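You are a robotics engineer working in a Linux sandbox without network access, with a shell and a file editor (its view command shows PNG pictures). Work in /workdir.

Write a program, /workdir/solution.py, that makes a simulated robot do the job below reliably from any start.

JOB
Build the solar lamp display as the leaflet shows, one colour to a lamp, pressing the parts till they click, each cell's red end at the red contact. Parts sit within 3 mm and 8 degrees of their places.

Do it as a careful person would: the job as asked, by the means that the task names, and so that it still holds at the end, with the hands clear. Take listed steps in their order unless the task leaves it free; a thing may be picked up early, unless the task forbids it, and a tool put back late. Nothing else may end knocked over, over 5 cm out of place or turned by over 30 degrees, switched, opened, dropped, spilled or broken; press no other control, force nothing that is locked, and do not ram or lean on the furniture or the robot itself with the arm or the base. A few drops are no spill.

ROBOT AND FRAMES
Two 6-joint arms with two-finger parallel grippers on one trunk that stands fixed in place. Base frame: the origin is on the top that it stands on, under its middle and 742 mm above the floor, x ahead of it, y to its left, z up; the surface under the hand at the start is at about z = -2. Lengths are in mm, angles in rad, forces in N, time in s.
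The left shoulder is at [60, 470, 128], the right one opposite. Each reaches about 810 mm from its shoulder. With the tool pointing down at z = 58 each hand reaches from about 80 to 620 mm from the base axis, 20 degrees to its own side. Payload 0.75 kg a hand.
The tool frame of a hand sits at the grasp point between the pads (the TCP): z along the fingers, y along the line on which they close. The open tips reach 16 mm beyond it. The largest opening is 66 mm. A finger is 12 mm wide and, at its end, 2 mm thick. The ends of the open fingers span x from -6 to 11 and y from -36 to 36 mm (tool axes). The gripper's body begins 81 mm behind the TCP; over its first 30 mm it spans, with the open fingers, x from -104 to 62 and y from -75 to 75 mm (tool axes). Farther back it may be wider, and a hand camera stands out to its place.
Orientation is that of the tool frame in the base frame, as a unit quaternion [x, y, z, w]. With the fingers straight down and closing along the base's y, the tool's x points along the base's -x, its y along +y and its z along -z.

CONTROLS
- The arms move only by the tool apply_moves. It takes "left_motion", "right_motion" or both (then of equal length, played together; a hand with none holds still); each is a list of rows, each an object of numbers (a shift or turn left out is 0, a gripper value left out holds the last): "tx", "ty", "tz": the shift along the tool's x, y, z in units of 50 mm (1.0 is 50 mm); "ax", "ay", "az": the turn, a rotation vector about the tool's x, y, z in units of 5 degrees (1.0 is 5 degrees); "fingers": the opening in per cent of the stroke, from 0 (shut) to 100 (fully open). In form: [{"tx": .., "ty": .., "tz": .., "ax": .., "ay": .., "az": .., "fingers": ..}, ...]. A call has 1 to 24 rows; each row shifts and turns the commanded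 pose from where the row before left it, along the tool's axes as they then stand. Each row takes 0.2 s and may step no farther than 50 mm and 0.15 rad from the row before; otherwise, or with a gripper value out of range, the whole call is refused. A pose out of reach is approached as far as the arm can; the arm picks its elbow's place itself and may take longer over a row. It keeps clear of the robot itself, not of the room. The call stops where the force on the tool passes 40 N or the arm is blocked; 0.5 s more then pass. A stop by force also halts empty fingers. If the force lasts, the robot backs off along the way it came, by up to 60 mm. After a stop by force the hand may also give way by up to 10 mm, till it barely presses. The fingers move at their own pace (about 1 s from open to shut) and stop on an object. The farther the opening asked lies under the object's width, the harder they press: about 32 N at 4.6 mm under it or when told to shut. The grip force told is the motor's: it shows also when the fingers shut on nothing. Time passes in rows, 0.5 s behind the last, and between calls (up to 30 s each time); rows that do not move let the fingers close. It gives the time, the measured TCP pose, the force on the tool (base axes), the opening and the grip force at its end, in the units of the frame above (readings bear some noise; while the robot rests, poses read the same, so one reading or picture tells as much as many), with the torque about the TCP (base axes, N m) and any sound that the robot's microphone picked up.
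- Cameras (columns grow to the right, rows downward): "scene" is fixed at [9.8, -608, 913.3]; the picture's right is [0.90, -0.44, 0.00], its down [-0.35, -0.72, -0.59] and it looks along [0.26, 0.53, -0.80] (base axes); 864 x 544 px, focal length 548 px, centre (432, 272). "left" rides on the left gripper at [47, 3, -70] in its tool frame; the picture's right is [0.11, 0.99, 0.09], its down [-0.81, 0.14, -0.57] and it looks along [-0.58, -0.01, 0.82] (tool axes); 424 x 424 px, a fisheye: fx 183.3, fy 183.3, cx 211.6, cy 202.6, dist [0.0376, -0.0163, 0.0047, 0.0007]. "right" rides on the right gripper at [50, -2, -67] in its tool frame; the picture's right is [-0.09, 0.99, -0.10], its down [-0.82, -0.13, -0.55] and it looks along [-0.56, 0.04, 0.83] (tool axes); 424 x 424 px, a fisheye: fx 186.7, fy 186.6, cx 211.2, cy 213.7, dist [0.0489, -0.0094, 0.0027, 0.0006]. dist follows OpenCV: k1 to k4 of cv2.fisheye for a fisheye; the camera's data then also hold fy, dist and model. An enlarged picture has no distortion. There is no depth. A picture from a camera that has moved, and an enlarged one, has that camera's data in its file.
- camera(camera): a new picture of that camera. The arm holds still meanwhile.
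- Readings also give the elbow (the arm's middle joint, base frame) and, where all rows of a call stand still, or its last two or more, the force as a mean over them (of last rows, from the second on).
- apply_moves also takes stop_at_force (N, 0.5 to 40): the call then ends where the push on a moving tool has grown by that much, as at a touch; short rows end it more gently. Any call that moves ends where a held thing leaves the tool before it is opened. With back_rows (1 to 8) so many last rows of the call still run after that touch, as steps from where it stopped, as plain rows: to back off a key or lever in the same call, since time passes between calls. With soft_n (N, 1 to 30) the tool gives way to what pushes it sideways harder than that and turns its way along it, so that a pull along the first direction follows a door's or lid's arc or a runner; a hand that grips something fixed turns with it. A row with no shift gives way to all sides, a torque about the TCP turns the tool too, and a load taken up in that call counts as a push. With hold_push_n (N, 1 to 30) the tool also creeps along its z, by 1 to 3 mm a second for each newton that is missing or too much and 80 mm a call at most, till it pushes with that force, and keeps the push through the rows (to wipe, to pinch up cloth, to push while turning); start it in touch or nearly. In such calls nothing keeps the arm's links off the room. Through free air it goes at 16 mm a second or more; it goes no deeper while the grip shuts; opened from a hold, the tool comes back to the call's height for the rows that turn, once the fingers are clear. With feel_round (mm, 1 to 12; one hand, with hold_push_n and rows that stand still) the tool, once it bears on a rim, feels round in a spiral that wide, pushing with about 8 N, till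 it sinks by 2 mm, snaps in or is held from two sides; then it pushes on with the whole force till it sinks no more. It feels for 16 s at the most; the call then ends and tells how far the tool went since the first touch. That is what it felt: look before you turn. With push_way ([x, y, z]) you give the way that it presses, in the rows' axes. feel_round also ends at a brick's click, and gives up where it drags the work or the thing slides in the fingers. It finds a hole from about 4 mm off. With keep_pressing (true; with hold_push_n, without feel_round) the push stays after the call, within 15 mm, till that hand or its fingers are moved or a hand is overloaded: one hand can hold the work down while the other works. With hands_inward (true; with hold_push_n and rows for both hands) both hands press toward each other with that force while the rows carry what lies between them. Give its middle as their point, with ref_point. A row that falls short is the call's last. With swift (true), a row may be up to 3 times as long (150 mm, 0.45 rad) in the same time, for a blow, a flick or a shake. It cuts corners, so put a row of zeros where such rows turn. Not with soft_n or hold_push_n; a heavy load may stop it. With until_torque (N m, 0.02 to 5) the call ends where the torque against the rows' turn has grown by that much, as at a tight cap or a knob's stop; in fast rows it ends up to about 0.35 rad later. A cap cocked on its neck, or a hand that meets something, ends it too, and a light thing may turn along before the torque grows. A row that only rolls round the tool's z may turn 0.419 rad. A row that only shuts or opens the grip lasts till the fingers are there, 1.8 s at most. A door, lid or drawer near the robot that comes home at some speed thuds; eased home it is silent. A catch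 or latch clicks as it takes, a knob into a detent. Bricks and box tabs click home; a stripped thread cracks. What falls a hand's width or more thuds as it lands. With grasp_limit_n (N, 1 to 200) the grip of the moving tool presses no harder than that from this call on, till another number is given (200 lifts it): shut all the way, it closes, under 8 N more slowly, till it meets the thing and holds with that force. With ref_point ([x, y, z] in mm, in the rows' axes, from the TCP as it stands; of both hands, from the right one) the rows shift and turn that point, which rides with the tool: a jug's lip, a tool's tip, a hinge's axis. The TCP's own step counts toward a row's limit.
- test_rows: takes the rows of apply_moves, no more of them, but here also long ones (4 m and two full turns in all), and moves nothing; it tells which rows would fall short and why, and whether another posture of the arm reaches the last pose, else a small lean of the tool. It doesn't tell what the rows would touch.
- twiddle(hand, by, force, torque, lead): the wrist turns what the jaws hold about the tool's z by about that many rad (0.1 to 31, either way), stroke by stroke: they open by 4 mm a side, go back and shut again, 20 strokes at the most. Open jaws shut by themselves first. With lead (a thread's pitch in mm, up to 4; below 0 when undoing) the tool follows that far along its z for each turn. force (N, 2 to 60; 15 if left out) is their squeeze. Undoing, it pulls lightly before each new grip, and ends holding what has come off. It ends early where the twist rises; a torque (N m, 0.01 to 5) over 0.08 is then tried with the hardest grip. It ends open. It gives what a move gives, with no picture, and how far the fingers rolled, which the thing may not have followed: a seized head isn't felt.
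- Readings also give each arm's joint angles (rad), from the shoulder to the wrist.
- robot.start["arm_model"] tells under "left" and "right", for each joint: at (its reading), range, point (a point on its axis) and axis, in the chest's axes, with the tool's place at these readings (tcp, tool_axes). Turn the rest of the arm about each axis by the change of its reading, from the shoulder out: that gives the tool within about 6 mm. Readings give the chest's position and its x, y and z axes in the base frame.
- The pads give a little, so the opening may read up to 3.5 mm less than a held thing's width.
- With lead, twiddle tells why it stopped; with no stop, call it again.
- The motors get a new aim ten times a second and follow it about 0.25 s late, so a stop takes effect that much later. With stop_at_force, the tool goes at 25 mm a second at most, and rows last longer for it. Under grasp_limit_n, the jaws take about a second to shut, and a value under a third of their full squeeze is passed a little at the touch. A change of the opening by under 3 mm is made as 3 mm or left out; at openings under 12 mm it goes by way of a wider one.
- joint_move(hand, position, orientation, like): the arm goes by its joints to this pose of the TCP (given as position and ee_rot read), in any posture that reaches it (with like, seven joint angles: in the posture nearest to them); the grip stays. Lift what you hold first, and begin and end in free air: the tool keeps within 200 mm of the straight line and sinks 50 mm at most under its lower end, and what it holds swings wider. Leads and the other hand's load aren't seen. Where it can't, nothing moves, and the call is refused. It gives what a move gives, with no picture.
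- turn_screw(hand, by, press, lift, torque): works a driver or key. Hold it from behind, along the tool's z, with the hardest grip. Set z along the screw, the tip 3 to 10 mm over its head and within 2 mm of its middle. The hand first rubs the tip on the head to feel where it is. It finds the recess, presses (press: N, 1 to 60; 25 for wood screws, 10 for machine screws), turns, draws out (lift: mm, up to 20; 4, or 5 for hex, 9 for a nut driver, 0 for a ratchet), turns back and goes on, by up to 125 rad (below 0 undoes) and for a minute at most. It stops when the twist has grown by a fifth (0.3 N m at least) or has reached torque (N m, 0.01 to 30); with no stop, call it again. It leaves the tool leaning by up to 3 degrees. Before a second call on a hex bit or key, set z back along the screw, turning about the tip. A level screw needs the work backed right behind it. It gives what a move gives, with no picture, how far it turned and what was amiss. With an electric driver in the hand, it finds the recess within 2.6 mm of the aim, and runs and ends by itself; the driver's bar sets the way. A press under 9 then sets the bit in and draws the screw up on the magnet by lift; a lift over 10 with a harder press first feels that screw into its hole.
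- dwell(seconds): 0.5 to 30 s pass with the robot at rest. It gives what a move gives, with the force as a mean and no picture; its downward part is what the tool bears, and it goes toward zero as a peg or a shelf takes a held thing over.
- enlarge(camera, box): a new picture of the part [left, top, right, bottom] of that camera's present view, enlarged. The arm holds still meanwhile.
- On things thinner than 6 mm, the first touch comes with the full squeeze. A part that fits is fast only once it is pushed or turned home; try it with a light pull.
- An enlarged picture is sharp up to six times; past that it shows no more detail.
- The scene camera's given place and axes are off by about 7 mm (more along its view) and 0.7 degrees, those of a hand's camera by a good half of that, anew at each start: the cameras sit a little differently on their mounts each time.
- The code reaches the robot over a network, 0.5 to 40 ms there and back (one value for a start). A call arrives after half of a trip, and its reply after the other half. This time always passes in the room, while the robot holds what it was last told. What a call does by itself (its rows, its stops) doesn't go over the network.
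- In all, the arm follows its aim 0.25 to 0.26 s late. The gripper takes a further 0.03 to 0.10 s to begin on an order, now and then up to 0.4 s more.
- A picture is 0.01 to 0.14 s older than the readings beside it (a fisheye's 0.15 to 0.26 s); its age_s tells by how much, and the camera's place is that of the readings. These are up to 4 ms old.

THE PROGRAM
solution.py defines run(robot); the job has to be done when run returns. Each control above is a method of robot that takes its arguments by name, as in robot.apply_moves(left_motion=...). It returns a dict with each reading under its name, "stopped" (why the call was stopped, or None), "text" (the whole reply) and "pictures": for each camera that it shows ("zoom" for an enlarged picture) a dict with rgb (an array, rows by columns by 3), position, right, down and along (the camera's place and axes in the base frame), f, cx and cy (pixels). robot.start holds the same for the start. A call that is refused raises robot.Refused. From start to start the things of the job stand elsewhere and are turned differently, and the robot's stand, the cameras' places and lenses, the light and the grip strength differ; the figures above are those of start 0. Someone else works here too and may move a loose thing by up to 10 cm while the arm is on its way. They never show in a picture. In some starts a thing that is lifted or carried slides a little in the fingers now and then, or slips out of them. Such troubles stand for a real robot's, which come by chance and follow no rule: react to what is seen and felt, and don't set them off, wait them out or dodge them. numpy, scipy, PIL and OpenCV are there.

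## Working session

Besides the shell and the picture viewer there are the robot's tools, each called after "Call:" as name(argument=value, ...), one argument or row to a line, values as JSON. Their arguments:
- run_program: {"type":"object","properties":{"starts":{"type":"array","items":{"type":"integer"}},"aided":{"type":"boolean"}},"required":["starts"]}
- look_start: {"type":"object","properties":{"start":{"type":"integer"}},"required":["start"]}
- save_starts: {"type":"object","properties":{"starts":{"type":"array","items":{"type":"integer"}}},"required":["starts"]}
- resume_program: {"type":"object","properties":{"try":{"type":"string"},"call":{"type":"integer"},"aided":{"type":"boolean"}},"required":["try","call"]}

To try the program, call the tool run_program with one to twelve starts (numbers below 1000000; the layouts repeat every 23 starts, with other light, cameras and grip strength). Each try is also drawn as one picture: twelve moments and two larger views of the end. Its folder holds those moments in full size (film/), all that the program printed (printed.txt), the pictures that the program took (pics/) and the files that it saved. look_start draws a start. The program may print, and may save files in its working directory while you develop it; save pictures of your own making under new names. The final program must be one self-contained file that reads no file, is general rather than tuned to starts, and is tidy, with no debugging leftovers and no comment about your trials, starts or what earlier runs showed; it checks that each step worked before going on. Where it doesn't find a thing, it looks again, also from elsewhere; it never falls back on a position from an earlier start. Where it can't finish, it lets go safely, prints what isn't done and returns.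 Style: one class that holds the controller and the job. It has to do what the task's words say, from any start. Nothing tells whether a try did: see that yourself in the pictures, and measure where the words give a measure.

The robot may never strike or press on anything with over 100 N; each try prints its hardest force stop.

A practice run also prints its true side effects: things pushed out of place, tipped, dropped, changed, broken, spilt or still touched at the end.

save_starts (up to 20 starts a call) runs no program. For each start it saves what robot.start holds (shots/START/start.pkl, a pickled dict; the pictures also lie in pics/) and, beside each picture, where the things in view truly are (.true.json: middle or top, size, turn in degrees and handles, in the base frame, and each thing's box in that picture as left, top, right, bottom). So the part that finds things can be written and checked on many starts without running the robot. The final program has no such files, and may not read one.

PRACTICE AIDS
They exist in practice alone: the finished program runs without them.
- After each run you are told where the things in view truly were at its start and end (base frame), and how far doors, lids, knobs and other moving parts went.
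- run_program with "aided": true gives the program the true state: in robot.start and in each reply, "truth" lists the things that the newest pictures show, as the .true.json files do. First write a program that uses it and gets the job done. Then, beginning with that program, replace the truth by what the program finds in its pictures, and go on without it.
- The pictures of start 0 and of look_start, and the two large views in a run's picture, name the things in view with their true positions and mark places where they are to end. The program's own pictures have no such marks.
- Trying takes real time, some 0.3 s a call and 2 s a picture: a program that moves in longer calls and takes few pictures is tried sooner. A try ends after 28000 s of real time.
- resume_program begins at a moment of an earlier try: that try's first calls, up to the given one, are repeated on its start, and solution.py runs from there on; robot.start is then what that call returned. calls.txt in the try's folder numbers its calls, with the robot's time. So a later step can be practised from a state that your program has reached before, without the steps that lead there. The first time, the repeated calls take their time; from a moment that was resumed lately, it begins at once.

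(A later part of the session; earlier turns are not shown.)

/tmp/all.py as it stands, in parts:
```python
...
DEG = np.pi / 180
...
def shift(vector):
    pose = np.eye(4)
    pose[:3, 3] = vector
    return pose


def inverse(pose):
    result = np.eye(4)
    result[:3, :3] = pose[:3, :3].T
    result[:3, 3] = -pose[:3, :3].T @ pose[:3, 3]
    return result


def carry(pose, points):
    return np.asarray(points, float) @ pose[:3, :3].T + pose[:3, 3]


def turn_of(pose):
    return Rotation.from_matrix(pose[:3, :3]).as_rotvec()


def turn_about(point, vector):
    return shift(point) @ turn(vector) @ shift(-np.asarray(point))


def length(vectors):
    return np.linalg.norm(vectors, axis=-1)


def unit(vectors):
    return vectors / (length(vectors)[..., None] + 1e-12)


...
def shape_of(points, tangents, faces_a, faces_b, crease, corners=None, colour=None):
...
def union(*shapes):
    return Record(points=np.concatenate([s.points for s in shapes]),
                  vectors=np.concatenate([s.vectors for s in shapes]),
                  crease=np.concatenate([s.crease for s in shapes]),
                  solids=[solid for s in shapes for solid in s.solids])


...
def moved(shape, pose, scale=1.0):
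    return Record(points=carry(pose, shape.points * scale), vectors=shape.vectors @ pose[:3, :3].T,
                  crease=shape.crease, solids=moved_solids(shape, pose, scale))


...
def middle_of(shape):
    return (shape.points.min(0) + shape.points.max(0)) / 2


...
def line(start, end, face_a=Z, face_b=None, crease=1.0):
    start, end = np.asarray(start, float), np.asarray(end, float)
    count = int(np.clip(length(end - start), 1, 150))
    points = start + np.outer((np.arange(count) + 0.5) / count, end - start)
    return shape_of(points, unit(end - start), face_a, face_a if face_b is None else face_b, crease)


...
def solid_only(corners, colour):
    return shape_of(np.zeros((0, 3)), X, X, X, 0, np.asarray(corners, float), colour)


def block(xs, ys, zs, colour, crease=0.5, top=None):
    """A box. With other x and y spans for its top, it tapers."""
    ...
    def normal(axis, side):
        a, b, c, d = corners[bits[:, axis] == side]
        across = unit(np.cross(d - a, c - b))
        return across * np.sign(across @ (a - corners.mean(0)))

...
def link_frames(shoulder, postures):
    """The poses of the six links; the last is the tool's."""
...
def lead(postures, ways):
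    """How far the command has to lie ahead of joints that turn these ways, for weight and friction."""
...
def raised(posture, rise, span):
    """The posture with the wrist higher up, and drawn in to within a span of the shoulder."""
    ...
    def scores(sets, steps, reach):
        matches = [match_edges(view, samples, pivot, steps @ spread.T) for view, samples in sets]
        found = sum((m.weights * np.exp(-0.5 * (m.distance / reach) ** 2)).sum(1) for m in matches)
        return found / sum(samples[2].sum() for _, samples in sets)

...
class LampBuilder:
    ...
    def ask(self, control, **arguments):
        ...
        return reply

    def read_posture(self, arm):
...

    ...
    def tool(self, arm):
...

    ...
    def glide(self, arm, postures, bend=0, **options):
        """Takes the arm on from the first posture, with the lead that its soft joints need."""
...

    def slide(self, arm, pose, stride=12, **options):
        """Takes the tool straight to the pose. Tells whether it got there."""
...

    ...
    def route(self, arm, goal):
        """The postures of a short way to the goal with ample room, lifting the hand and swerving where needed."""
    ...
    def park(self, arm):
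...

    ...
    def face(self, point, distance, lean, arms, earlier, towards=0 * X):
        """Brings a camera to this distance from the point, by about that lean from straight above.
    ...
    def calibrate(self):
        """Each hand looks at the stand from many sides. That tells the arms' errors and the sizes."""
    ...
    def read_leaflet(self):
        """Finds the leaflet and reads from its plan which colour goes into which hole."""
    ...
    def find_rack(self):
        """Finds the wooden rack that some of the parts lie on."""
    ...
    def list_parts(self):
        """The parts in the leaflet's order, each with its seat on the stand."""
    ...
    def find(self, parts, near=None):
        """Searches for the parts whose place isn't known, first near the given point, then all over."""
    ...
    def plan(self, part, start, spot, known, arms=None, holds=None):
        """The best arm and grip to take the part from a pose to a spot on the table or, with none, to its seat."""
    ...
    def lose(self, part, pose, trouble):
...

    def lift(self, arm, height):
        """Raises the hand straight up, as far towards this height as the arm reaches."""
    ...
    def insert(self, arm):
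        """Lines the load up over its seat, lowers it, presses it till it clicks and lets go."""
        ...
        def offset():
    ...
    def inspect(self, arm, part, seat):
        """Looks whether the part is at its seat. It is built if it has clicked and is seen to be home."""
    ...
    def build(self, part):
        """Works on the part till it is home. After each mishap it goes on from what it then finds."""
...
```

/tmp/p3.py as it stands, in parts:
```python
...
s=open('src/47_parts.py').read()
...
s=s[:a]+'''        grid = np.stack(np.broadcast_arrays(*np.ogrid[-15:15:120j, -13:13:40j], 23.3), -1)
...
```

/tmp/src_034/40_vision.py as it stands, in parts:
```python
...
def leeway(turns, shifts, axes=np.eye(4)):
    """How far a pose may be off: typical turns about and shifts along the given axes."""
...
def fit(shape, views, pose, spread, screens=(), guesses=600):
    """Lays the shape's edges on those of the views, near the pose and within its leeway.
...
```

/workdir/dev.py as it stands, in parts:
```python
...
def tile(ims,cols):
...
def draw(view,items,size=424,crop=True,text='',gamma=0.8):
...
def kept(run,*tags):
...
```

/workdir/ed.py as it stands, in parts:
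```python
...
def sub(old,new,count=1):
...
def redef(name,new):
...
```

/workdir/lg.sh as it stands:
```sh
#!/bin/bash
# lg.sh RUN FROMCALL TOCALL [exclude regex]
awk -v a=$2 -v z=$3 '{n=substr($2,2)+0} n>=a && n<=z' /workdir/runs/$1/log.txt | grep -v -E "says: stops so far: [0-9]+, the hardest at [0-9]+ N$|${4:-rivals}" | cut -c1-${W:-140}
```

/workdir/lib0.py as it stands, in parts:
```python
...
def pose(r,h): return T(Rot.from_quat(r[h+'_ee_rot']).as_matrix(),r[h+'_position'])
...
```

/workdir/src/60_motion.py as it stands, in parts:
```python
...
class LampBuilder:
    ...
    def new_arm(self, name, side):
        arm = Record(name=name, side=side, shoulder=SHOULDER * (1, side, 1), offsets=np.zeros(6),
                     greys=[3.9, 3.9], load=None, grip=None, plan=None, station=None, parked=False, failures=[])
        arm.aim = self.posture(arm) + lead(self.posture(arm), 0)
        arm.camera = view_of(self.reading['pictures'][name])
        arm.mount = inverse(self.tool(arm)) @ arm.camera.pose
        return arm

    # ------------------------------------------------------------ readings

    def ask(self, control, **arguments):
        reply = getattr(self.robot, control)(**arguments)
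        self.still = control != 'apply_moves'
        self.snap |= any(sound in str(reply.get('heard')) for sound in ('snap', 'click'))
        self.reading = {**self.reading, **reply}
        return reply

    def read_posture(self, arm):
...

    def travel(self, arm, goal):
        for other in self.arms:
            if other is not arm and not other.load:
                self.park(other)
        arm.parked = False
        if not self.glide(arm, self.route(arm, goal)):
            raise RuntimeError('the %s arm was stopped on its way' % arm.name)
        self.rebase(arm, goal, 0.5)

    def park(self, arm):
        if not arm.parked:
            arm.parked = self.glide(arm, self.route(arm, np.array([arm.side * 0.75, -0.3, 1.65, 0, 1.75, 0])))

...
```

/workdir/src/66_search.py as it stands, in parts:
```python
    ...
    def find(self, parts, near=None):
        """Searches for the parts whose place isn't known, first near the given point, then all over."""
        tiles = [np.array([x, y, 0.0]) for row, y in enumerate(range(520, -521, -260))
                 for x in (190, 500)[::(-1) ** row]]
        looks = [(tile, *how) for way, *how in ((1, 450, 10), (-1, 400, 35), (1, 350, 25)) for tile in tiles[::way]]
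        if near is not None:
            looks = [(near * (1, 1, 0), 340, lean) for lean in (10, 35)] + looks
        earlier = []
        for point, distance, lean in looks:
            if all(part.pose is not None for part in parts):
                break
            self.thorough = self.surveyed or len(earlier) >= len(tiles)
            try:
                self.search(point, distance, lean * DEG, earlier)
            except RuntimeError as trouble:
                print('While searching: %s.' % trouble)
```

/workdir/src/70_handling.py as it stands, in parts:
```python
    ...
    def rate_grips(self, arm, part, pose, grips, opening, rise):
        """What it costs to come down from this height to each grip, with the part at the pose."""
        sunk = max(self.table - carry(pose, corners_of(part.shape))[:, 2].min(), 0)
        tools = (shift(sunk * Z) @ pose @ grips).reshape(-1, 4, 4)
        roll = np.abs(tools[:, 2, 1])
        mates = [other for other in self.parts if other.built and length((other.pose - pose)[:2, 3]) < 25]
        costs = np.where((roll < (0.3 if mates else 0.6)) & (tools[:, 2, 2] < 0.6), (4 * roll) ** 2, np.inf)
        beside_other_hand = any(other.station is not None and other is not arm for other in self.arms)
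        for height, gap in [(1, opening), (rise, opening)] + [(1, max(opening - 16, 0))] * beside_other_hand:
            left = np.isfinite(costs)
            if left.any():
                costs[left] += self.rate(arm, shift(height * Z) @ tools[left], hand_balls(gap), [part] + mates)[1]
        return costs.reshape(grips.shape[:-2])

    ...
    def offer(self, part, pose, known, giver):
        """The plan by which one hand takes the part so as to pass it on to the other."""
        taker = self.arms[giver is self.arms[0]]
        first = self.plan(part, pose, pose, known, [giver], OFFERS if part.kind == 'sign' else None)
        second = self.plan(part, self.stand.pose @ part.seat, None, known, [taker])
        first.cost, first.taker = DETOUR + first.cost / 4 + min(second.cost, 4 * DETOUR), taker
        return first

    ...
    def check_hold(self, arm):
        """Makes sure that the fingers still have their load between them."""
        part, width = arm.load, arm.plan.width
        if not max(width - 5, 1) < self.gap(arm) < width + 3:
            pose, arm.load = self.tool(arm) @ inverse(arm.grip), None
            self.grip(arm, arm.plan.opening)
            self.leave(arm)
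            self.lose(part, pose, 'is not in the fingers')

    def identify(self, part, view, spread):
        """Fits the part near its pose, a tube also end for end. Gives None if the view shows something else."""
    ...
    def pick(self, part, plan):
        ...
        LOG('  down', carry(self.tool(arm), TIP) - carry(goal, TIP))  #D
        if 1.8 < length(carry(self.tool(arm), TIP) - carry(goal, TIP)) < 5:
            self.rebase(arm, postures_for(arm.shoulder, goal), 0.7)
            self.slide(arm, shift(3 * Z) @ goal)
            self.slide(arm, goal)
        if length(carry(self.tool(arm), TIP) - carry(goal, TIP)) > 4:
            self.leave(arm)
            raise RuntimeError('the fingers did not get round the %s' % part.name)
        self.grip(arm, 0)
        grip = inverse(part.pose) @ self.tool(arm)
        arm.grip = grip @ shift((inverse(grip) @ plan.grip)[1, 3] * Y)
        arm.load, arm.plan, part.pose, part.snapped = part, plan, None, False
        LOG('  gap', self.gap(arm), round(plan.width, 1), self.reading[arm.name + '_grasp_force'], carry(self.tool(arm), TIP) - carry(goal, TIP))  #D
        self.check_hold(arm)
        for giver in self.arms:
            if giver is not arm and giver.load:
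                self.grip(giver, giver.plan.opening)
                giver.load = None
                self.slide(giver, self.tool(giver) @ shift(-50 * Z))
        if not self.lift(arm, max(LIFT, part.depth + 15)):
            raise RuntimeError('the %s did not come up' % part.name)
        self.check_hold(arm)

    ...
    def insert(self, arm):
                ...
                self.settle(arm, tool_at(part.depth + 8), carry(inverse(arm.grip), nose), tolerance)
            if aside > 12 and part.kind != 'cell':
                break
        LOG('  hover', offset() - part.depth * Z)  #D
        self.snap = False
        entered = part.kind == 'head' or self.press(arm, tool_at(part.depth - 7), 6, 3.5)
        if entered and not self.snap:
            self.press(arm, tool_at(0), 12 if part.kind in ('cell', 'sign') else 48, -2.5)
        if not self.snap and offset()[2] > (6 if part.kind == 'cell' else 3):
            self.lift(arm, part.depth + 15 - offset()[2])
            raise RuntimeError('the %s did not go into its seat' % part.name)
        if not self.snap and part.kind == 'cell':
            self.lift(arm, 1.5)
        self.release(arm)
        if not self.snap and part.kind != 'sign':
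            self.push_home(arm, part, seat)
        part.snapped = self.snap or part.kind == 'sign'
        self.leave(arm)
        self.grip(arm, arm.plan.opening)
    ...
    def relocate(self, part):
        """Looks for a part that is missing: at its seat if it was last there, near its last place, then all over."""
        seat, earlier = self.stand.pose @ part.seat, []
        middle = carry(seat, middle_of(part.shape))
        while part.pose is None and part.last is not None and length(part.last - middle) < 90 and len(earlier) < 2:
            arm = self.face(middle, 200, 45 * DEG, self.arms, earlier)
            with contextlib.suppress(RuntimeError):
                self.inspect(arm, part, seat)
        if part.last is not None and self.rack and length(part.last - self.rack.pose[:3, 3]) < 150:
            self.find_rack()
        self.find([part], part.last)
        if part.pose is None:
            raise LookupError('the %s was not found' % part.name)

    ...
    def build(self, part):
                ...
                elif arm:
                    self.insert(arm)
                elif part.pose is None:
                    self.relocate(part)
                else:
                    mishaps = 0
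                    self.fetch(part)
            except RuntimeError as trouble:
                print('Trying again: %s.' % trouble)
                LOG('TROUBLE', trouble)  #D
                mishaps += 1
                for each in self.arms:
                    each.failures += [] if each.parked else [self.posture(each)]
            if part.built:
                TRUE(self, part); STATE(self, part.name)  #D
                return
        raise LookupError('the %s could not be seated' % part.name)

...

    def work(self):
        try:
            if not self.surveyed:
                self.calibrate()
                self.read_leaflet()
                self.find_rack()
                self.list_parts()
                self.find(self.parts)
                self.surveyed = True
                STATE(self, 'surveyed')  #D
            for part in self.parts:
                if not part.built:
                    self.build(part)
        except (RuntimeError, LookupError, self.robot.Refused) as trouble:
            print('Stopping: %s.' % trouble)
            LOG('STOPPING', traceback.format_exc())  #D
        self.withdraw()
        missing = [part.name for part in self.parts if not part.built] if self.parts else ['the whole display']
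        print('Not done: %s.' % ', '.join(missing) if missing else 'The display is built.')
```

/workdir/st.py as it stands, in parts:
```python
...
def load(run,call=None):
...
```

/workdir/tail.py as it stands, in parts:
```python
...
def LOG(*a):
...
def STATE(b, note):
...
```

View /workdir/v/vw.png

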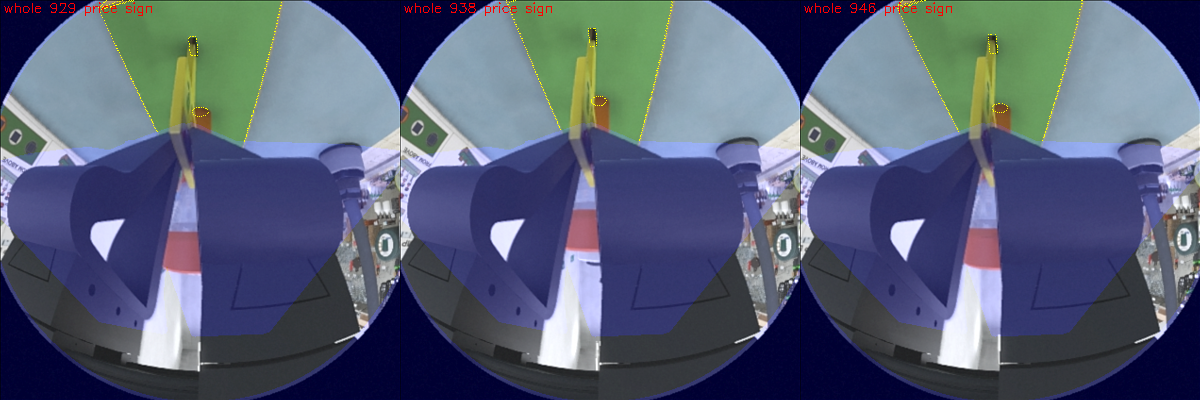

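```bash
cd /workdir && cat > /tmp/n5.py <<'E'
import glob,re,sys
for d in sorted(glob.glob('runs/0*')):
    if d[5:8]<sys.argv[1]: continue
    try: L=open(d+'/log.txt').read()
    except: continue
    if 'price sign cost' not in L: continue
    out=[]; L=L[L.index('price sign cost'):].split('\n')
    for i,l in enumerate(L):
        w=l.split(); v=re.findall(r'\[([^\]]*)\]',l)
        f=lambda s:','.join(s.split())
        if 'sign cost' in l and 'RELAY' not in l: out.append('L'+w[w.index('lean')+1] if 'lean' in w else 'inf')
        if ' pass ' in l: out.append('P'+w[-1])
        if ' hover ' in l:
            P=[]
            for m in L[i+1:]:
                if ' press ' in m: P.append(m)
                elif 'says' not in m: break
            g=lambda m:f(re.findall(r'\[([^\]]*)\]',m)[1])
            out.append('h(%s)>(%s)>%s'%(f(v[0]),g(P[0]),g(P[-1]).split(',')[2]))
        if ' after ' in l: out.append('a%s(%s)'%(w[3],f(v[0])))
    print(d[5:],*out)
E
python /tmp/n5.py 024 | cut -c1-230
```

```text
024_start0 P-35 h(0.3,0.1,8.5)>(0.9,0.8,1.9)>0.4 a0.9(-0.,-0.2,-0.1)
024_start1 L-25 h(0.5,0.1,8.1)>(-0.4,-0.5,0.2)>1.3 a0.88(-0.7,0.2,0.7)
024_start4 P-35 h(0.8,-0.6,8.7)>(3.1,2.1,8.2)>8.2 h(-0.3,0.4,7.7)>(1.,-1.1,-1.2)>1.7 a0.77(-0.1,-0.1,0.)
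024_start5 L-35 h(-0.4,0.2,8.7)>(-0.3,-0.1,-0.6)>1.8 a0.77(-0.5,-1.,0.2)
024_start6 L-45 h(0.2,0.1,11.6)>(2.2,-1.2,8.4)>8.2 h(0.3,-0.3,8.2)>(-0.7,0.7,-4.3)>1.4 a0.76(0.3,0.8,-0.2)
024_start7 P-75 P-75 P-75 P-75 L-65 L-65 L-65 L-65 L-65 L-65 L-65 L-65 L-65 L-65 L-65 L-65 L-65 L-65 L-65 L-65 L-65 L-65
025_start10 P-35 h(-0.4,0.3,7.4)>(0.4,-0.4,0.4)>-0.3 a0.78(0.2,-0.3,-0.4)
025_start11 P-35 h(0.2,0.1,8.3)>(-0.8,1.,-0.8)>1.1 a0.81(-0.4,-0.2,-0.4)
025_start26 P-15 h(-1.6,-0.2,7.5)>(-0.3,0.8,10.7)>10.6 h(0.2,0.2,8.)>(1.5,-1.1,0.1)>2.5 a0.89(0.,-0.4,0.4)
025_start7 L-55 h(1.4,1.3,7.3)>(-1.3,-0.8,0.5)>-1.6 a0.75(-0.5,0.8,0.)
025_start8 inf
025_start9 P-35 h(0.4,0.2,7.4)>(-0.1,0.9,1.7)>0.6 a0.82(0.6,-0.1,0.3)
026_start9
027_start9
028_start9
029_start9 L-25 h(0.1,0.3,6.2)>(0.4,0.7,0.6)>0.6 a0.88(0.8,-0.7,-0.2)
031_start8 L-15 P-63 P-53 P-63 P-68 P-68 P-48 P-73
033_start27 P-35 h(0.1,0.5,8.5)>(-0.2,-0.1,-0.3)>-0.7 a0.77(-0.2,0.4,-0.)
033_start29 L-45 h(0.,0.3,8.3)>(-0.4,0.5,-1.2)>1. a0.68(-0.4,0.3,0.1)
033_start30 L-55 h(0.,-0.3,8.1)>(0.6,-0.1,0.7)>0.3 a0.74(0.5,1.1,-0.)
034_start31 L-15 h(0.,1.1,8.3)>(-0.6,0.2,-1.5)>1.6 a0.74(0.6,0.6,-0.3)
034_start32 P-35 h(0.2,0.5,7.5)>(-0.5,0.6,0.9)>1.4 a0.92(-0.8,-0.3,0.9)
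034_start33 P-35 h(1.7,-0.1,8.7)>(0.4,0.7,0.8)>1.8 a0.76(-0.,-0.3,-0.)
034_start34 P-35 h(0.4,0.4,7.2)>(3.4,3.7,14.2)>14.2 h(0.5,0.1,7.6)>(0.8,-0.9,-0.2)>6.2 h(-0.2,0.3,7.8)>(3.4,2.8,13.9)>13.8 h(0.4,-0.3,7.5)>(0.2,-1.4,-0.)>6.3 h(0.3,0.1,8.5)>(3.4,3.5,14.2)>14.4 h(-0.2,0.2,7.7)>(0.6,0.6,1.2)>0.5 a0.
034_start47 L-25 h(-0.4,0.4,7.8)>(0.2,-1.5,0.9)>-0.5 a0.76(-0.3,0.7,-0.2)
034_start48 P-35 h(0.4,-0.1,7.3)>(-0.2,0.3,1.1)>1.5 a0.75(-0.2,0.1,-0.)
034_start49 P-25 h(-0.,-0.2,9.)>(-0.8,1.1,2.9)>1.1 a0.76(-0.,-0.4,-0.2)
```

```bash
cd /workdir && export OPENBLAS_NUM_THREADS=1; grep -n -A48 "^def fit(" src/40_vision.py; ./lg.sh 034_start34 892 915 | cut -c8-130; cat > /tmp/n6.py <<'E'
import sys; sys.path.insert(0,'/workdir')
from st import *
ims=[]
for run,tags,n in (('034_start34',('pick','held'),(3,4,5,6)),('034_start32',('pick','held'),(3,4,5)),('034_start49',('pick','held'),(3,4,5))):
  b=load(run); p=b.parts[-1]; K=[k for k in kept(run,*tags) if k.part=='price sign']
  for k in [K[i] for i in n]:
    ray=unit(carry(k.pose,(0,0,60))-k.view.pose[:3,3]); R=[]
    for s in range(-12,13,3):
        f=fit(p.shape,[k.view],shift(s*ray)@k.pose,leeway(1*DEG,.7),(),100); R.append('%.2f@%.0f'%(f.score,(carry(f.pose,(0,0,60))-carry(k.pose,(0,0,60)))@ray))
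    print(run[4:],k.tag,k.call,*R)
    if run=='034_start34': ims.append(draw(k.view,[(p.shape,k.pose)],330,True,str(k.call)))
cv2.imwrite('v/vw.png',tile(ims,4))
E
python /tmp/n6.py
```

```text
150:def fit(shape, views, pose, spread, screens=(), guesses=600):
151-    """Lays the shape's edges on those of the views, near the pose and within its leeway.
152-
153-    Gives the pose, the share of the edges that was found (score), the number of samples in
154-    view, and the information matrix of a twist about the pivot.
155-    """
156-    pivot = carry(pose, middle_of(shape))
157-
158-    def pose_at(step):
159-        twist = spread @ step
160-        return shift(twist[3:]) @ turn_about(pivot, twist[:3]) @ pose
161-
162-    def sampled(step, most):
163-        back = pose @ inverse(pose_at(step))
164-        sets = [edge_samples(shape, pose_at(step), view, screens, most) for view in views]
165-        return [(view, (carry(back, p), t @ back[:3, :3].T, w))
166-                for view, (p, t, w) in zip(views, sets) if len(p) > 3]
167-
168-    def scores(sets, steps, reach):
169-        matches = [match_edges(view, samples, pivot, steps @ spread.T) for view, samples in sets]
170-        found = sum((m.weights * np.exp(-0.5 * (m.distance / reach) ** 2)).sum(1) for m in matches)
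171-        return found / sum(samples[2].sum() for _, samples in sets)
172-
173-    def best(sets, steps, reach, count):
174-        merit = scores(sets, steps, reach) - 0.004 * (steps ** 2).sum(1)
175-        return steps[np.argsort(-merit)[:count]]
176-
177-    def improved(sets, steps, reach):
178-        information, pull = 0, 0
179-        for view, samples in sets:
180-            m = match_edges(view, samples, pivot, steps @ spread.T)
181-            slope = np.stack([((project(view, m.places + 0.1 * axis) - m.pixels) * m.normals).sum(-1) * 10
182-                              for axis in np.eye(3)], -1)
183-            rows = np.concatenate([np.cross(m.arms, slope), slope], -1)
184-            trust = m.weights / (1 + (m.distance / reach) ** 2) ** 2 / reach ** 2 * min(1, 60 / len(samples[0]))
185-            weighted = (rows * trust[..., None]).transpose(0, 2, 1)
186-            information = information + weighted @ rows
187-            pull = pull + weighted @ m.across[..., None]
188-        change = np.linalg.solve(spread.T @ information @ spread + np.eye(6), spread.T @ pull - steps[..., None])
189-        return steps + change[..., 0], information
190-
191-    failed = Record(pose=pose, score=0.0, count=0, pivot=pivot, information=np.zeros((6, 6)), surprise=0.0)
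192-    sets = sampled(np.zeros(6), 140)
193-    if not sets:
194-        return failed
195-    steps = np.random.default_rng(0).normal(size=(guesses, 6)) * np.linspace(0, 1.6, guesses)[:, None] ** 0.5
196-    scatter = max(np.median(length(match_edges(view, samples, pivot, steps[-30:] @ spread.T).pixels.std(0)))
197-                  for view, samples in sets)
198-    reach = max(scatter / 5, 2.0)
#892   held 0.88 [ 0.1  0.  -0.2] [-0.   0.5  0.1]
#892   pass 0.1 0.0 [141.4 119.1  10.6] -150 -35
#897   see 0.7 0.43 [140.1 119.6  53. ] [-0.6  0.9 -1.5] [ 0.7 -1.5  0.1]
#905   see 0.69 0.4 [140.5 119.4  52.4] [ 0.5 -0.1 -0.4] [ 0.2 -0.2 -0.1]
#906   down [-0.8  0.6  0.2]
#907   gap 2.9 3.9 32.7 [-0.6 -0.8 -3.1]
start34 pick 897 0.59@-12 0.63@-9 0.65@-6 0.69@-3 0.71@-0 0.72@3 0.71@6 0.70@9 0.66@12
start34 pick 905 0.56@-12 0.58@-9 0.61@-6 0.67@-3 0.69@0 0.71@3 0.70@6 0.68@9 0.63@12
start34 held 916 0.57@-12 0.71@-9 0.74@-6 0.74@-3 0.78@0 0.75@3 0.74@6 0.72@9 0.69@12
start34 held 928 0.63@-12 0.69@-9 0.72@-6 0.74@-3 0.77@0 0.74@3 0.73@6 0.72@9 0.67@12
start32 pick 846 0.72@-12 0.75@-9 0.74@-6 0.76@-3 0.79@0 0.79@3 0.77@6 0.74@9 0.70@12
start32 pick 850 0.41@-12 0.52@-8 0.75@-5 0.84@-3 0.86@-0 0.78@2 0.64@5 0.50@9 0.43@12
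start32 held 862 0.38@-12 0.49@-9 0.65@-5 0.72@-3 0.77@-0 0.73@2 0.52@6 0.47@9 0.44@12
start49 pick 867 0.63@-12 0.63@-9 0.67@-6 0.71@-3 0.73@0 0.73@3 0.73@6 0.73@9 0.71@12
start49 pick 871 0.58@-12 0.63@-9 0.68@-6 0.71@-3 0.72@-0 0.68@3 0.64@6 0.61@9 0.61@12
start49 held 882 0.59@-12 0.63@-9 0.71@-5 0.75@-3 0.76@-0 0.71@3 0.63@6 0.58@9 0.56@12
```

View /workdir/v/vw.png

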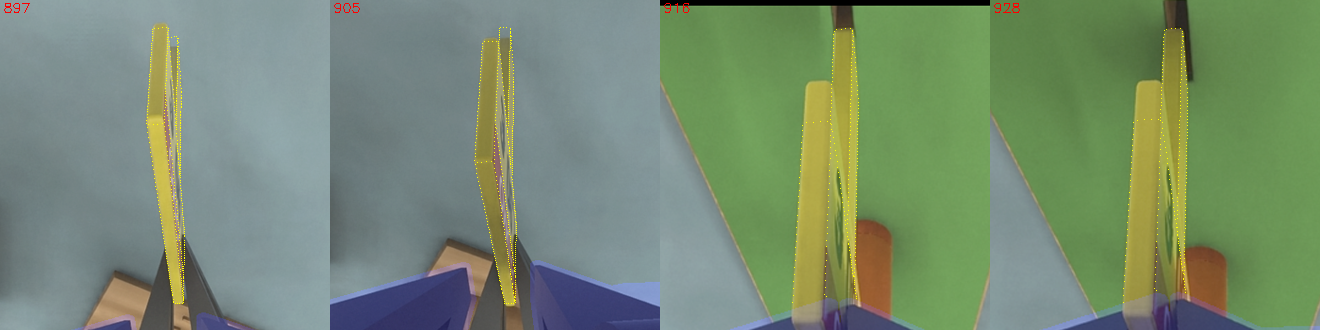

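```bash
cd /workdir && cat src/20_shapes.py; sed -n 198,213p src/40_vision.py
```

```text
# ---------------------------------------------------------------- solid models
# A shape is a list of convex solids and a list of edge samples. Each sample has a point, a
# tangent, the normals of the two faces that meet there, and a weight for the case that both
# faces are seen.

def shape_of(points, tangents, faces_a, faces_b, crease, corners=None, colour=None):
    vectors = np.stack(np.broadcast_arrays(points, tangents, faces_a, faces_b)[1:], 1)
    solids = []
    if corners is not None:
        planes = np.unique(ConvexHull(corners).equations.round(4), axis=0)
        solids.append(Record(corners=corners, planes=planes, colour=colour))
    return Record(points=points, vectors=vectors, crease=np.full(len(points), crease, float),
                  solids=solids)


def union(*shapes):
    return Record(points=np.concatenate([s.points for s in shapes]),
                  vectors=np.concatenate([s.vectors for s in shapes]),
                  crease=np.concatenate([s.crease for s in shapes]),
                  solids=[solid for s in shapes for solid in s.solids])


def moved_solids(shape, pose, scale=1.0):
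    solids = []
    for solid in shape.solids:
        normals = solid.planes[:, :3] @ pose[:3, :3].T
        offsets = solid.planes[:, 3] * scale - normals @ pose[:3, 3]
        solids.append(Record(corners=carry(pose, solid.corners * scale),
                             planes=np.c_[normals, offsets], colour=solid.colour))
    return solids


def moved(shape, pose, scale=1.0):
    return Record(points=carry(pose, shape.points * scale), vectors=shape.vectors @ pose[:3, :3].T,
                  crease=shape.crease, solids=moved_solids(shape, pose, scale))


def corners_of(shape):
    return np.concatenate([solid.corners for solid in shape.solids])


def top_of(shape, pose):
    return carry(pose, corners_of(shape))[:, 2].max()


def middle_of(shape):
    return (shape.points.min(0) + shape.points.max(0)) / 2


def spokes(count, phase=0.0):
    angles = (np.arange(count) + phase) * 2 * np.pi / count
    return np.c_[np.cos(angles), np.sin(angles), np.zeros(count)]


def line(start, end, face_a=Z, face_b=None, crease=1.0):
    start, end = np.asarray(start, float), np.asarray(end, float)
    count = int(np.clip(length(end - start), 1, 150))
    points = start + np.outer((np.arange(count) + 0.5) / count, end - start)
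    return shape_of(points, unit(end - start), face_a, face_a if face_b is None else face_b, crease)


def ring(radius, centre, face=Z):
    """A circle drawn on a level face."""
    out = spokes(int(6 * radius))
    return shape_of(centre + radius * out, np.cross(Z, out), face, face, 1.0)


def rectangle(xs, ys, z):
    """A rectangle drawn on a level face."""
    loop = [(xs[0], ys[0], z), (xs[1], ys[0], z), (xs[1], ys[1], z), (xs[0], ys[1], z)]
    return union(*(line(loop[i - 1], loop[i]) for i in range(4)))


def solid_only(corners, colour):
    return shape_of(np.zeros((0, 3)), X, X, X, 0, np.asarray(corners, float), colour)


def block(xs, ys, zs, colour, crease=0.5, top=None):
    """A box. With other x and y spans for its top, it tapers."""
    bits = np.array(list(itertools.product((0, 1), repeat=3)))
    spans = ((xs, ys), top or (xs, ys))
    corners = np.array([(spans[k][0][i], spans[k][1][j], zs[k]) for i, j, k in bits], float)

    def normal(axis, side):
        a, b, c, d = corners[bits[:, axis] == side]
        across = unit(np.cross(d - a, c - b))
        return across * np.sign(across @ (a - corners.mean(0)))

    pieces = [solid_only(corners, colour)]
    for i, j in itertools.combinations(range(8), 2):
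        faces = [normal(axis, bits[i, axis]) for axis in np.flatnonzero(bits[i] == bits[j])]
        if len(faces) == 2:
            pieces.append(line(corners[i], corners[j], *faces, crease))
    return union(*pieces)


def turned(profile, colour, crease=0.4):
    """A convex solid of revolution about z, from (radius, height) pairs going up."""
    profile = np.array(profile, float)
    steps = unit(np.diff(profile, axis=0))
    faces = np.vstack([(0, -1), np.c_[steps[:, 1], -steps[:, 0]], (0, 1)])

    def swept(pair, out):
        return pair[0] * out + pair[1] * Z

    pieces = [solid_only(np.concatenate([swept(p, spokes(20)) for p in profile]), colour)]
    for pair, below, above in zip(profile, faces, faces[1:]):
        out = spokes(max(int(6 * pair[0]), 6))
        pieces.append(shape_of(swept(pair, out), np.cross(Z, out), swept(below, out),
                               swept(above, out), crease * (below @ above < 0.8)))
    out, before, after = spokes(72), spokes(72, -0.5), spokes(72, 0.5)
    for low, high, step, face in zip(profile, profile[1:], steps, faces[1:]):
        count = max(int(length(high - low)), 1)
        for share in (np.arange(count) + 0.5) / count:
            pieces.append(shape_of(swept(low + share * (high - low), out), swept(step, out),
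                                   swept(face, before), swept(face, after), 0))
    return union(*pieces)


def behind(solid, points, eye, margin):
    """Which points the solid, grown by the margin, hides from the eye."""
    centre = solid.corners.mean(0)
    sight = unit(points - eye)
    near = length(np.cross(sight, centre - eye)) < length(solid.corners - centre).max() + 2 * margin
    hidden = np.zeros(len(points), bool)
    if near.any():
        outside = points[near] @ solid.planes[:, :3].T + solid.planes[:, 3] - margin
        closing = (points[near] - eye) @ solid.planes[:, :3].T
        crossing = outside / np.where(np.abs(closing) < 1e-9, 1e-9, closing)
        enter = np.where(closing > -1e-9, crossing, 0).max(1).clip(0)
        leave = np.where(closing > -1e-9, 1, crossing).min(1)
        hidden[near] = enter < leave
    return hidden


def visible_edges(shape, eye, screens=()):
    """Points, tangents and weights of the edges that the eye sees."""
    facing = np.einsum('nij,nj->ni', shape.vectors[:, 1:], eye - shape.points) > 0
    weights = np.where(facing[:, 0] != facing[:, 1], 1.0, facing[:, 0] * shape.crease)
    keep = weights > 0
    points, tangents, weights = shape.points[keep], shape.vectors[keep, 0], weights[keep]
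    for solids, margin in ((shape.solids, -0.15), (screens, 1.0)):
        for solid in solids:
            weights[behind(solid, points, eye, margin)] *= 0.4 * (solid.colour == 'glass')
    keep = weights > 0.1
    return points[keep], tangents[keep], weights[keep]


    reach = max(scatter / 5, 2.0)
    steps = best(sets, steps, reach, max(guesses // 25, 4))
    for reach in np.geomspace(1.5 * reach, 1.5, 7):
        steps = improved(sets, steps, reach)[0]
    steps = best(sets, steps, 1.5, 1)
    for reaches in ((3, 2, 1.5), (1.5, 1, 1)):
        sets = sampled(steps[0], 500)
        if not sets:
            return failed
        for reach in reaches:
            steps, information = improved(sets, steps, reach)
    return Record(pose=pose_at(steps[0]), score=scores(sets, steps, 1.2)[0], surprise=length(steps[0]),
                  count=sum(len(samples[0]) for _, samples in sets),
                  pivot=pivot + (spread @ steps[0])[3:], information=information[0])
```

```bash
cd /workdir && python - <<'E'
import sys; sys.path.insert(0,'/workdir')
from ed import *
redef('line','''def line(start, end, face_a=Z, face_b=None, crease=1.0, fewest=1):
    """A straight edge with a sample for each millimetre, or with the fewest samples if it is shorter."""
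    start, end = np.asarray(start, float), np.asarray(end, float)
    count = int(np.clip(length(end - start), fewest, 150))
    points = start + np.outer((np.arange(count) + 0.5) / count, end - start)
    return shape_of(points, unit(end - start), face_a, face_a if face_b is None else face_b, crease)
''')
redef('block','''def block(xs, ys, zs, colour, fewest=1):
    """A box with these spans, and with at least the fewest samples on each edge."""
    sides = np.array(list(itertools.product((-1, 1), repeat=3)))
    corners = np.array(list(itertools.product(xs, ys, zs)), float)
    pieces = [solid_only(corners, colour)]
    for i, j in itertools.combinations(range(8), 2):
        faces = np.diag(sides[i])[sides[i] == sides[j]]
        if len(faces) == 2:
            pieces.append(line(corners[i], corners[j], *faces, 0.5, fewest))
    return union(*pieces)
''')
sub(", information=np.zeros((6, 6)), surprise=0.0)",", information=np.zeros((6, 6)))")
sub("score=scores(sets, steps, 1.2)[0], surprise=length(steps[0]),","score=scores(sets, steps, 1.2)[0],")
E
grep -n "surprise" src/*.py; export OPENBLAS_NUM_THREADS=1; cat > /tmp/n7.py <<'E'
import sys; sys.path.insert(0,'/workdir')
from st import *
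if not os.path.exists('/tmp/signs.pkl'):
    D=[]
    for run in ('034_start34','034_start32','034_start49','034_start33','034_start48','034_start47','034_start31','033_start27','033_start29','033_start30'):
        K=kept(run,'state','pick','held'); sc=K[0].state['scale']; K=[k for k in K if k.tag!='state' and k.part=='price sign']
        i=max(j for j,k in enumerate(K) if k.tag=='pick'); D+=[(run,sc,k) for k in K[i:i+2]]
    pickle.dump(D,open('/tmp/signs.pkl','wb'))
def sign(n,sc): return moved(union(block((-7.8, 7.8), (-2, 2), (0, 52), 'yellow',n), block((-30, 30), (-2, 2), (52, 90), 'yellow',n),*(line((-29, 2 * side, 78.8), (29, 2 * side, 78.8), side * Y) for side in (-1, 1))),np.eye(4),sc)
ims=[]
for run,sc,k in pickle.load(open('/tmp/signs.pkl','rb')):
    out=[]
    for n in (1,30):
        S=sign(n,sc); rng=np.random.default_rng(1); R=[]
        for t in range(6):
            P=k.pose@turn_about(np.array([0,0,72.]),rng.normal()*2*DEG*Y)@shift(rng.normal(size=3)*(2.5,0,3.5))
            f=fit(S,[k.view],P,leeway(np.array([1.5,3,1.5])*DEG,(3,1,3),P),(),600); R.append([*carry(inverse(k.pose)@f.pose,(0,0,0))[::2],turn_of(inverse(k.pose)@f.pose)[1]/DEG,f.score])
        R=np.array(R); out.append('%s sd %s'%(R.mean(0).round(2),R.std(0)[:3].round(1)))
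    print(run[4:],k.tag,*out); ims.append(draw(k.view,[(S,f.pose)],330,True,str(k.call)))
cv2.imwrite('v/vw.png',tile(ims[:4],4))
E
python /tmp/n7.py
```

```text
start34 pick [-1.93 -0.57  1.02  0.72] sd [1.3 1.2 1.1] [-1.48 -0.18  1.01  0.7 ] sd [1.4 1.4 1. ]
start34 held [ 0.15 -0.69 -0.39  0.78] sd [0.6 2.3 1. ] [ 0.19 -0.69 -0.34  0.75] sd [0.7 2.6 1.1]
start32 pick [1.   0.47 0.39 0.87] sd [0.1 0.1 0.8] [0.96 0.47 0.92 0.85] sd [0. 0. 0.]
start32 held [0.88 0.83 0.32 0.76] sd [1.4 0.8 1.4] [-0.01  0.88  0.61  0.74] sd [0.5 0.8 0.2]
start49 pick [-0.21  0.81 -0.64  0.72] sd [0.7 1.5 0.2] [-0.29  0.98 -0.51  0.71] sd [0.8 1.7 0.2]
start49 held [-0.15  0.51  0.02  0.75] sd [0.5 0.6 0.3] [ 0.36  0.22 -1.23  0.74] sd [0.3 0.7 1. ]
start33 pick [ 0.78  0.1  -0.44  0.69] sd [0.8 1.  0.7] [0.5  0.22 0.05 0.69] sd [1.2 0.5 0.4]
start33 held [ 0.64  0.47 -0.15  0.75] sd [0.8 0.2 0.6] [0.12 0.24 0.13 0.74] sd [0.2 0.3 0. ]
start48 pick [ 0.02 -0.08  0.05  0.69] sd [0.4 0.8 0.1] [ 0.1  -0.22  0.01  0.68] sd [0.4 0.8 0.2]
start48 held [-0.66 -0.09  0.39  0.7 ] sd [0.5 1.3 0.8] [ 0.43 -0.49 -0.6   0.7 ] sd [0.7 1.2 0.1]
start47 pick [0.04 0.86 0.42 0.65] sd [0.8 2.1 0.4] [-0.01  1.19  0.66  0.64] sd [1.2 2.1 0.4]
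start47 held [0.61 1.23 0.15 0.73] sd [0.5 0.9 0.1] [0.77 1.54 0.15 0.73] sd [0.4 0.8 0. ]
start31 pick [-0.57  0.19  0.32  0.7 ] sd [0.4 0.8 0.2] [-0.14  0.3  -0.05  0.68] sd [0.3 0.9 0.1]
start31 held [ 0.48 -1.32 -0.16  0.7 ] sd [0.1 0.4 0. ] [ 0.1  -1.12  0.07  0.67] sd [0.7 0.7 0.4]
start27 pick [-1.    0.86  0.75  0.73] sd [1.1 1.2 1.1] [-2.03  1.1   1.43  0.72] sd [1.4 1.1 1.2]
start27 held [-0.77  0.98  0.45  0.78] sd [1.2 1.8 1.4] [-2.31  0.33  1.89  0.78] sd [0.8 0.7 0.9]
start29 pick [-0.14 -0.07 -0.1   0.5 ] sd [0.8 0.6 0.7] [ 0.36 -0.11 -0.29  0.48] sd [1.2 0.7 1.1]
start29 held [-1.49  0.71  0.19  0.66] sd [1.4 1.5 1.5] [-1.7   0.83  0.38  0.64] sd [1.5 1.5 1.6]
start30 pick [-0.01  0.01  0.01  0.52] sd [0. 0. 0.] [-0.02  0.01  0.02  0.5 ] sd [0.  0.  0.1]
start30 held [-0.01  0.01  0.01  0.61] sd [0. 0. 0.] [-0.01  0.01  0.01  0.58] sd [0. 0. 0.]
```

```bash
cd /workdir && python - <<'E'
import sys; sys.path.insert(0,'/workdir')
from ed import *
redef('line','''def line(start, end, face_a=Z, face_b=None, crease=1.0):
    """A straight edge between two faces, or a line drawn on one."""
    start, end = np.asarray(start, float), np.asarray(end, float)
    count = int(np.clip(length(end - start), 1, 150))
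    points = start + np.outer((np.arange(count) + 0.5) / count, end - start)
    return shape_of(points, unit(end - start), face_a, face_a if face_b is None else face_b, crease)
''')
redef('block','''def block(xs, ys, zs, colour):
    """A box with these spans."""
    sides = np.array(list(itertools.product((-1, 1), repeat=3)))
    corners = np.array(list(itertools.product(xs, ys, zs)), float)
    pieces = [solid_only(corners, colour)]
    for i, j in itertools.combinations(range(8), 2):
        faces = np.diag(sides[i])[sides[i] == sides[j]]
        if len(faces) == 2:
            pieces.append(line(corners[i], corners[j], *faces, 0.5))
    return union(*pieces)
''')
sub('''    def travel(self, arm, goal):
''','''    def unlock(self, arm):
        """Bends a stretched arm by its joints, since rows could take its elbow to the wrong side."""
        if self.reading[arm.name + '_joint angles'][3] < (0.3 if self.stand else 0.6):
            posture = raised(self.read_posture(arm), 40, 565)
            pose = link_frames(arm.shoulder, posture)[5]
            with contextlib.suppress(self.robot.Refused):
                reply = self.ask('joint_move', hand=arm.name, position=pose[:3, 3].tolist(),
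                                 orientation=Rotation.from_matrix(pose[:3, :3]).as_quat().tolist(),
                                 like=np.insert(posture, 2, 0).tolist())
                arm.aim = self.read_posture(arm) if reply['stopped'] else posture
                LOG('  UNLOCK', arm.name, 100 * posture, 100 * (self.read_posture(arm) + lead(posture, 0)))  #D

    def swing(self, arm, goal):
        """Takes the arm by a free way to the goal posture. Tells whether it got there."""
        self.unlock(arm)
        return self.glide(arm, self.route(arm, goal))

    def travel(self, arm, goal):
''')
sub("if not self.glide(arm, self.route(arm, goal)):","if not self.swing(arm, goal):")
sub("arm.parked = self.glide(arm, self.route(arm, np.array([arm.side * 0.75, -0.3, 1.65, 0, 1.75, 0])))","arm.parked = self.swing(arm, np.array([arm.side * 0.75, -0.3, 1.65, 0, 1.75, 0]))")
sub('''        self.grip(arm, 0)
        grip = inverse(part.pose) @ self.tool(arm)
''','''        giver = self.other(arm)
        before = self.tool(giver)
        self.grip(arm, 0)
        dragged = self.tool(giver) @ inverse(before) if giver.load else np.eye(4)
        if giver.load: LOG('  dragged', carry(dragged, goal[:3, 3]) - goal[:3, 3], turn_of(dragged) / DEG)  #D
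        grip = inverse(dragged @ part.pose) @ self.tool(arm)
''')
sub('''        for giver in self.arms:
            if giver is not arm and giver.load:
                self.grip(giver, giver.plan.opening)
                giver.load = None
                self.slide(giver, self.tool(giver) @ shift(-50 * Z))
''','''        if giver.load:
            self.grip(giver, giver.plan.opening)
            giver.load = None
            self.slide(giver, self.tool(giver) @ shift(-50 * Z))
''')
sub("taker = self.arms[giver is self.arms[0]]","taker = self.other(giver)")
sub('''        for other in self.arms:
            if other is not arm and not other.load:
                self.park(other)
''','''        if not self.other(arm).load:
            self.park(self.other(arm))
''')
sub("beside_other_hand = any(other.station is not None and other is not arm for other in self.arms)","beside_other_hand = self.other(arm).station is not None")
sub('''    # ------------------------------------------------------------ readings
''','''    def other(self, arm):
        return self.arms[arm is self.arms[0]]

    def note(self, trouble):
        """Reports a mishap and keeps the postures in which it happened, so that the next try differs."""
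        print('Trying again: %s.' % trouble)
        LOG('TROUBLE', trouble)  #D
        for arm in self.arms:
            arm.failures += [] if arm.parked else [self.posture(arm)]

    # ------------------------------------------------------------ readings
''')
sub('''                print('Trying again: %s.' % trouble)
                LOG('TROUBLE', trouble)  #D
                mishaps += 1
                for each in self.arms:
                    each.failures += [] if each.parked else [self.posture(each)]
''','''                self.note(trouble)
                mishaps += 1
''')
sub("                print('While searching: %s.' % trouble)","                self.note(trouble)")
sub('''    def work(self):
        try:
            if not self.surveyed:
                self.calibrate()
                self.read_leaflet()
                self.find_rack()
                self.list_parts()
                self.find(self.parts)
                self.surveyed = True
                STATE(self, 'surveyed')  #D
            for part in self.parts:
                if not part.built:
                    self.build(part)
''','''    def persist(self, step):
        """Gives a step three tries."""
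        for _ in range(2):
            try:
                return step()
            except RuntimeError as trouble:
                self.note(trouble)
        return step()

    def survey(self):
        if self.surveyed: return  #D
        for step in (self.calibrate, self.read_leaflet, self.find_rack):
            self.persist(step)
        self.list_parts()
        self.find(self.parts)
        self.surveyed = True
        STATE(self, 'surveyed')  #D

    def work(self):
        try:
            self.survey()
            for part in self.parts:
                if part.built: continue  #D
                self.build(part)
''')
sub('''        if not self.snap and offset()[2] > (6 if part.kind == 'cell' else 3):
            self.lift(arm, part.depth + 15 - offset()[2])
''','''        proud = offset()[2]
        if not self.snap and proud > {'cell': 6, 'sign': 12}.get(part.kind, 3):
            self.lift(arm, part.depth + 15 - proud)
''')
sub('''        self.grip(arm, arm.plan.opening)
        self.inspect(arm, part, seat)
''','''        self.grip(arm, arm.plan.opening)
        if part.kind == 'sign' and proud > 2.5:
            self.lose(part, seat, 'may not be all the way down')
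        self.inspect(arm, part, seat)
''')
sub('''        middle = carry(seat, middle_of(part.shape))
        while part.pose''','''        middle, across = carry(seat, middle_of(part.shape)), self.stand.pose[:3, 1]
        while part.pose''')
sub("arm = self.face(middle, 200, 45 * DEG, self.arms, earlier)","arm = self.face(middle, 200, 45 * DEG, self.arms, earlier, across * np.sign(across[0]))")
E
s(){ grep -B$3 -A$4 -m1 "$2" runs/034_start$1/log.txt | cut -c8-135; echo; }; s 47 "did not get round" 7 1; s 33 "round the black head" 5 1; s 33 "round the black cell" 5 1; s 48 "lens did not go" 9 3; s 47 "lid is not where" 4 22 | grep -v WRONG
```

```text
#350 black tube cost 3.7 right lean -65 open 36 
#357   flipped 0.43 0.62
#357   see 0.77 0.62 [404.3 171.3  50.7] [-0.5  3.3 -0.3] [ 1.3 -0.6 -0. ]
#364   flipped 0.47 0.55
#364   see 0.73 0.55 [404.2 171.8  50.9] [-0.1  0.2  0.2] [-0.1 -0.   0. ]
#365   down [ 2.   0.3 10.8]
#366    MOVED price sign [372.0, 141.0, 48.0] [372.0, 138.0, 48.0] 1
#367 TROUBLE the fingers did not get round the black tube
#367 black tube cost 2.7 right lean -45 open 36 

#618   held 0.65 [-0.1 -0.   0.1] [-0.1 -0.3 -0.2]
#625 black head cost 0.0 left lean -25 open 66 
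#632   see 0.65 0.6 [160.1 -55.9  11.4] [-1.6  2.1  0.8] [-0.4  1.2  0.2]
#636   see 0.66 0.6 [160.1 -55.9  11.2] [ 0.  -0.  -0.2] [-0.1  0.1  0. ]
#637   down [-0.7  0.  -1.8]
#641 TROUBLE the fingers did not get round the black head
#641 black head cost 0.1 left lean -25 open 66 

#779   held 0.85 [0.1 0.1 0.5] [-0.7 -0.  -0.2]
#786 black cell cost 0.0 left lean 90 open 29 
#790   see 0.69 0.66 [176.8 -36.1   4.4] [-3.2  5.8  0.2] [-0.1  0.3 -0.3]
#795   see 0.7 0.67 [176.8 -36.2   3.8] [-0.1 -0.  -0.5] [-0.1  0.2 -0. ]
#796   down [ 0.3  1.8 -0.7]
#800 TROUBLE the fingers did not get round the black cell
#800 black cell cost 0.2 left lean -100 open 29 

#431   down [0.  1.6 1.9]
#434   gap 52.2 53.8 32.8 [-0.2 -0.3 -0.6]
#438   held 0.56 [ 0.4  0.1 -0.6] [ 0.   0.5 -0. ]
#440   seat 0.65 0.58 186 [ 0.1 -0.3  0.1] [0.  0.2 0. ] [-0.3  0.5  1.2]
#447   held 0.56 [ 0.3  0.2 -0.4] [-0.   0.3  0. ]
#449   seat 0.65 0.65 113 [-0.2 -0.3 -0.1] [-0.1  0.3  0.1] [-0.4  0.5  1.6]
#449   hover [0.2 0.9 8.4]
#450   press 0 False [1.3, 2.5, 11.6] [ 3.1 -1.9  8.1]
#451   press 6 False [2.7, 1.8, 19.1] [ 3.3 -2.2  7.7]
#452 TROUBLE the orange lens did not go into its seat
#456   held 0.45 [ 0.9  0.  -0. ] [-0.3  2.8  0.1]
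#458   seat 0.66 0.64 159 [-0.1  0.1  0.5] [0.1 0.3 0.2] [-0.1  0.   1.2]
#463   held 0.46 [ 0.4  0.1 -0.6] [-0.1  0.3  0. ]

#771 orange lid cost 0.0 right lean -25 open 66 
#776   see 0.87 0.1 [ 245.9 -510.6    9. ] [-0.5 -0.1 -1.1] [-0.1  0.2  0.1]
#777 TROUBLE the orange lid is not where it was
#784   rivals [('orange lid', 0.55)] [ 245.8 -510.7   10.1]
#784 orange lid cost 0.0 right lean -25 open 66 
#790   see 0.89 0.1 [ 246.4 -509.9    9.2] [ 0.7  0.8 -0.9] [-0.1 -0.4  0.2]
#791 TROUBLE the orange lid is not where it was
#800   rivals [('orange lid', 0.63)] [ 245.7 -510.3   10. ]
#800 orange lid cost 0.4 right lean -15 open 66 
#804   see 0.86 0.38 [ 246.  -509.6    9.3] [ 0.2  0.8 -0.7] [ 0.5  0.5 -0. ]
#808   see 0.87 0.08 [ 245.9 -509.5    9.4] [-0.1  0.1  0.1] [ 0.  -0.1 -0. ]
#809 TROUBLE the orange lid is not where it was
#818   rivals [('orange lid', 0.62)] [ 245.5 -510.5   10.3]
#818 orange lid cost 0.5 right lean -15 open 66 
#823   see 0.86 0.41 [ 245.7 -510.9    9.4] [ 0.1 -0.3 -0.9] [0.5 0.5 0.1]
#827   see 0.87 0.18 [ 245.5 -510.4    9.1] [-0.2  0.5 -0.3] [ 0.1  0.1 -0. ]
#828 TROUBLE the orange lid is not where it was
#835   rivals [('orange lid', 0.64)] [ 245.3 -510.6    9.5]
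#835 orange lid cost 0.9 right lean -5 open 66 
#839   see 0.83 0.64 [ 245.2 -510.3    9.5] [-0.2  0.2  0. ] [-0.2  0.3  0. ]
#843   see 0.85 0.55 [ 245.1 -510.4    9.2] [-0.1 -0.1 -0.4] [-0.1  0.  -0. ]
```

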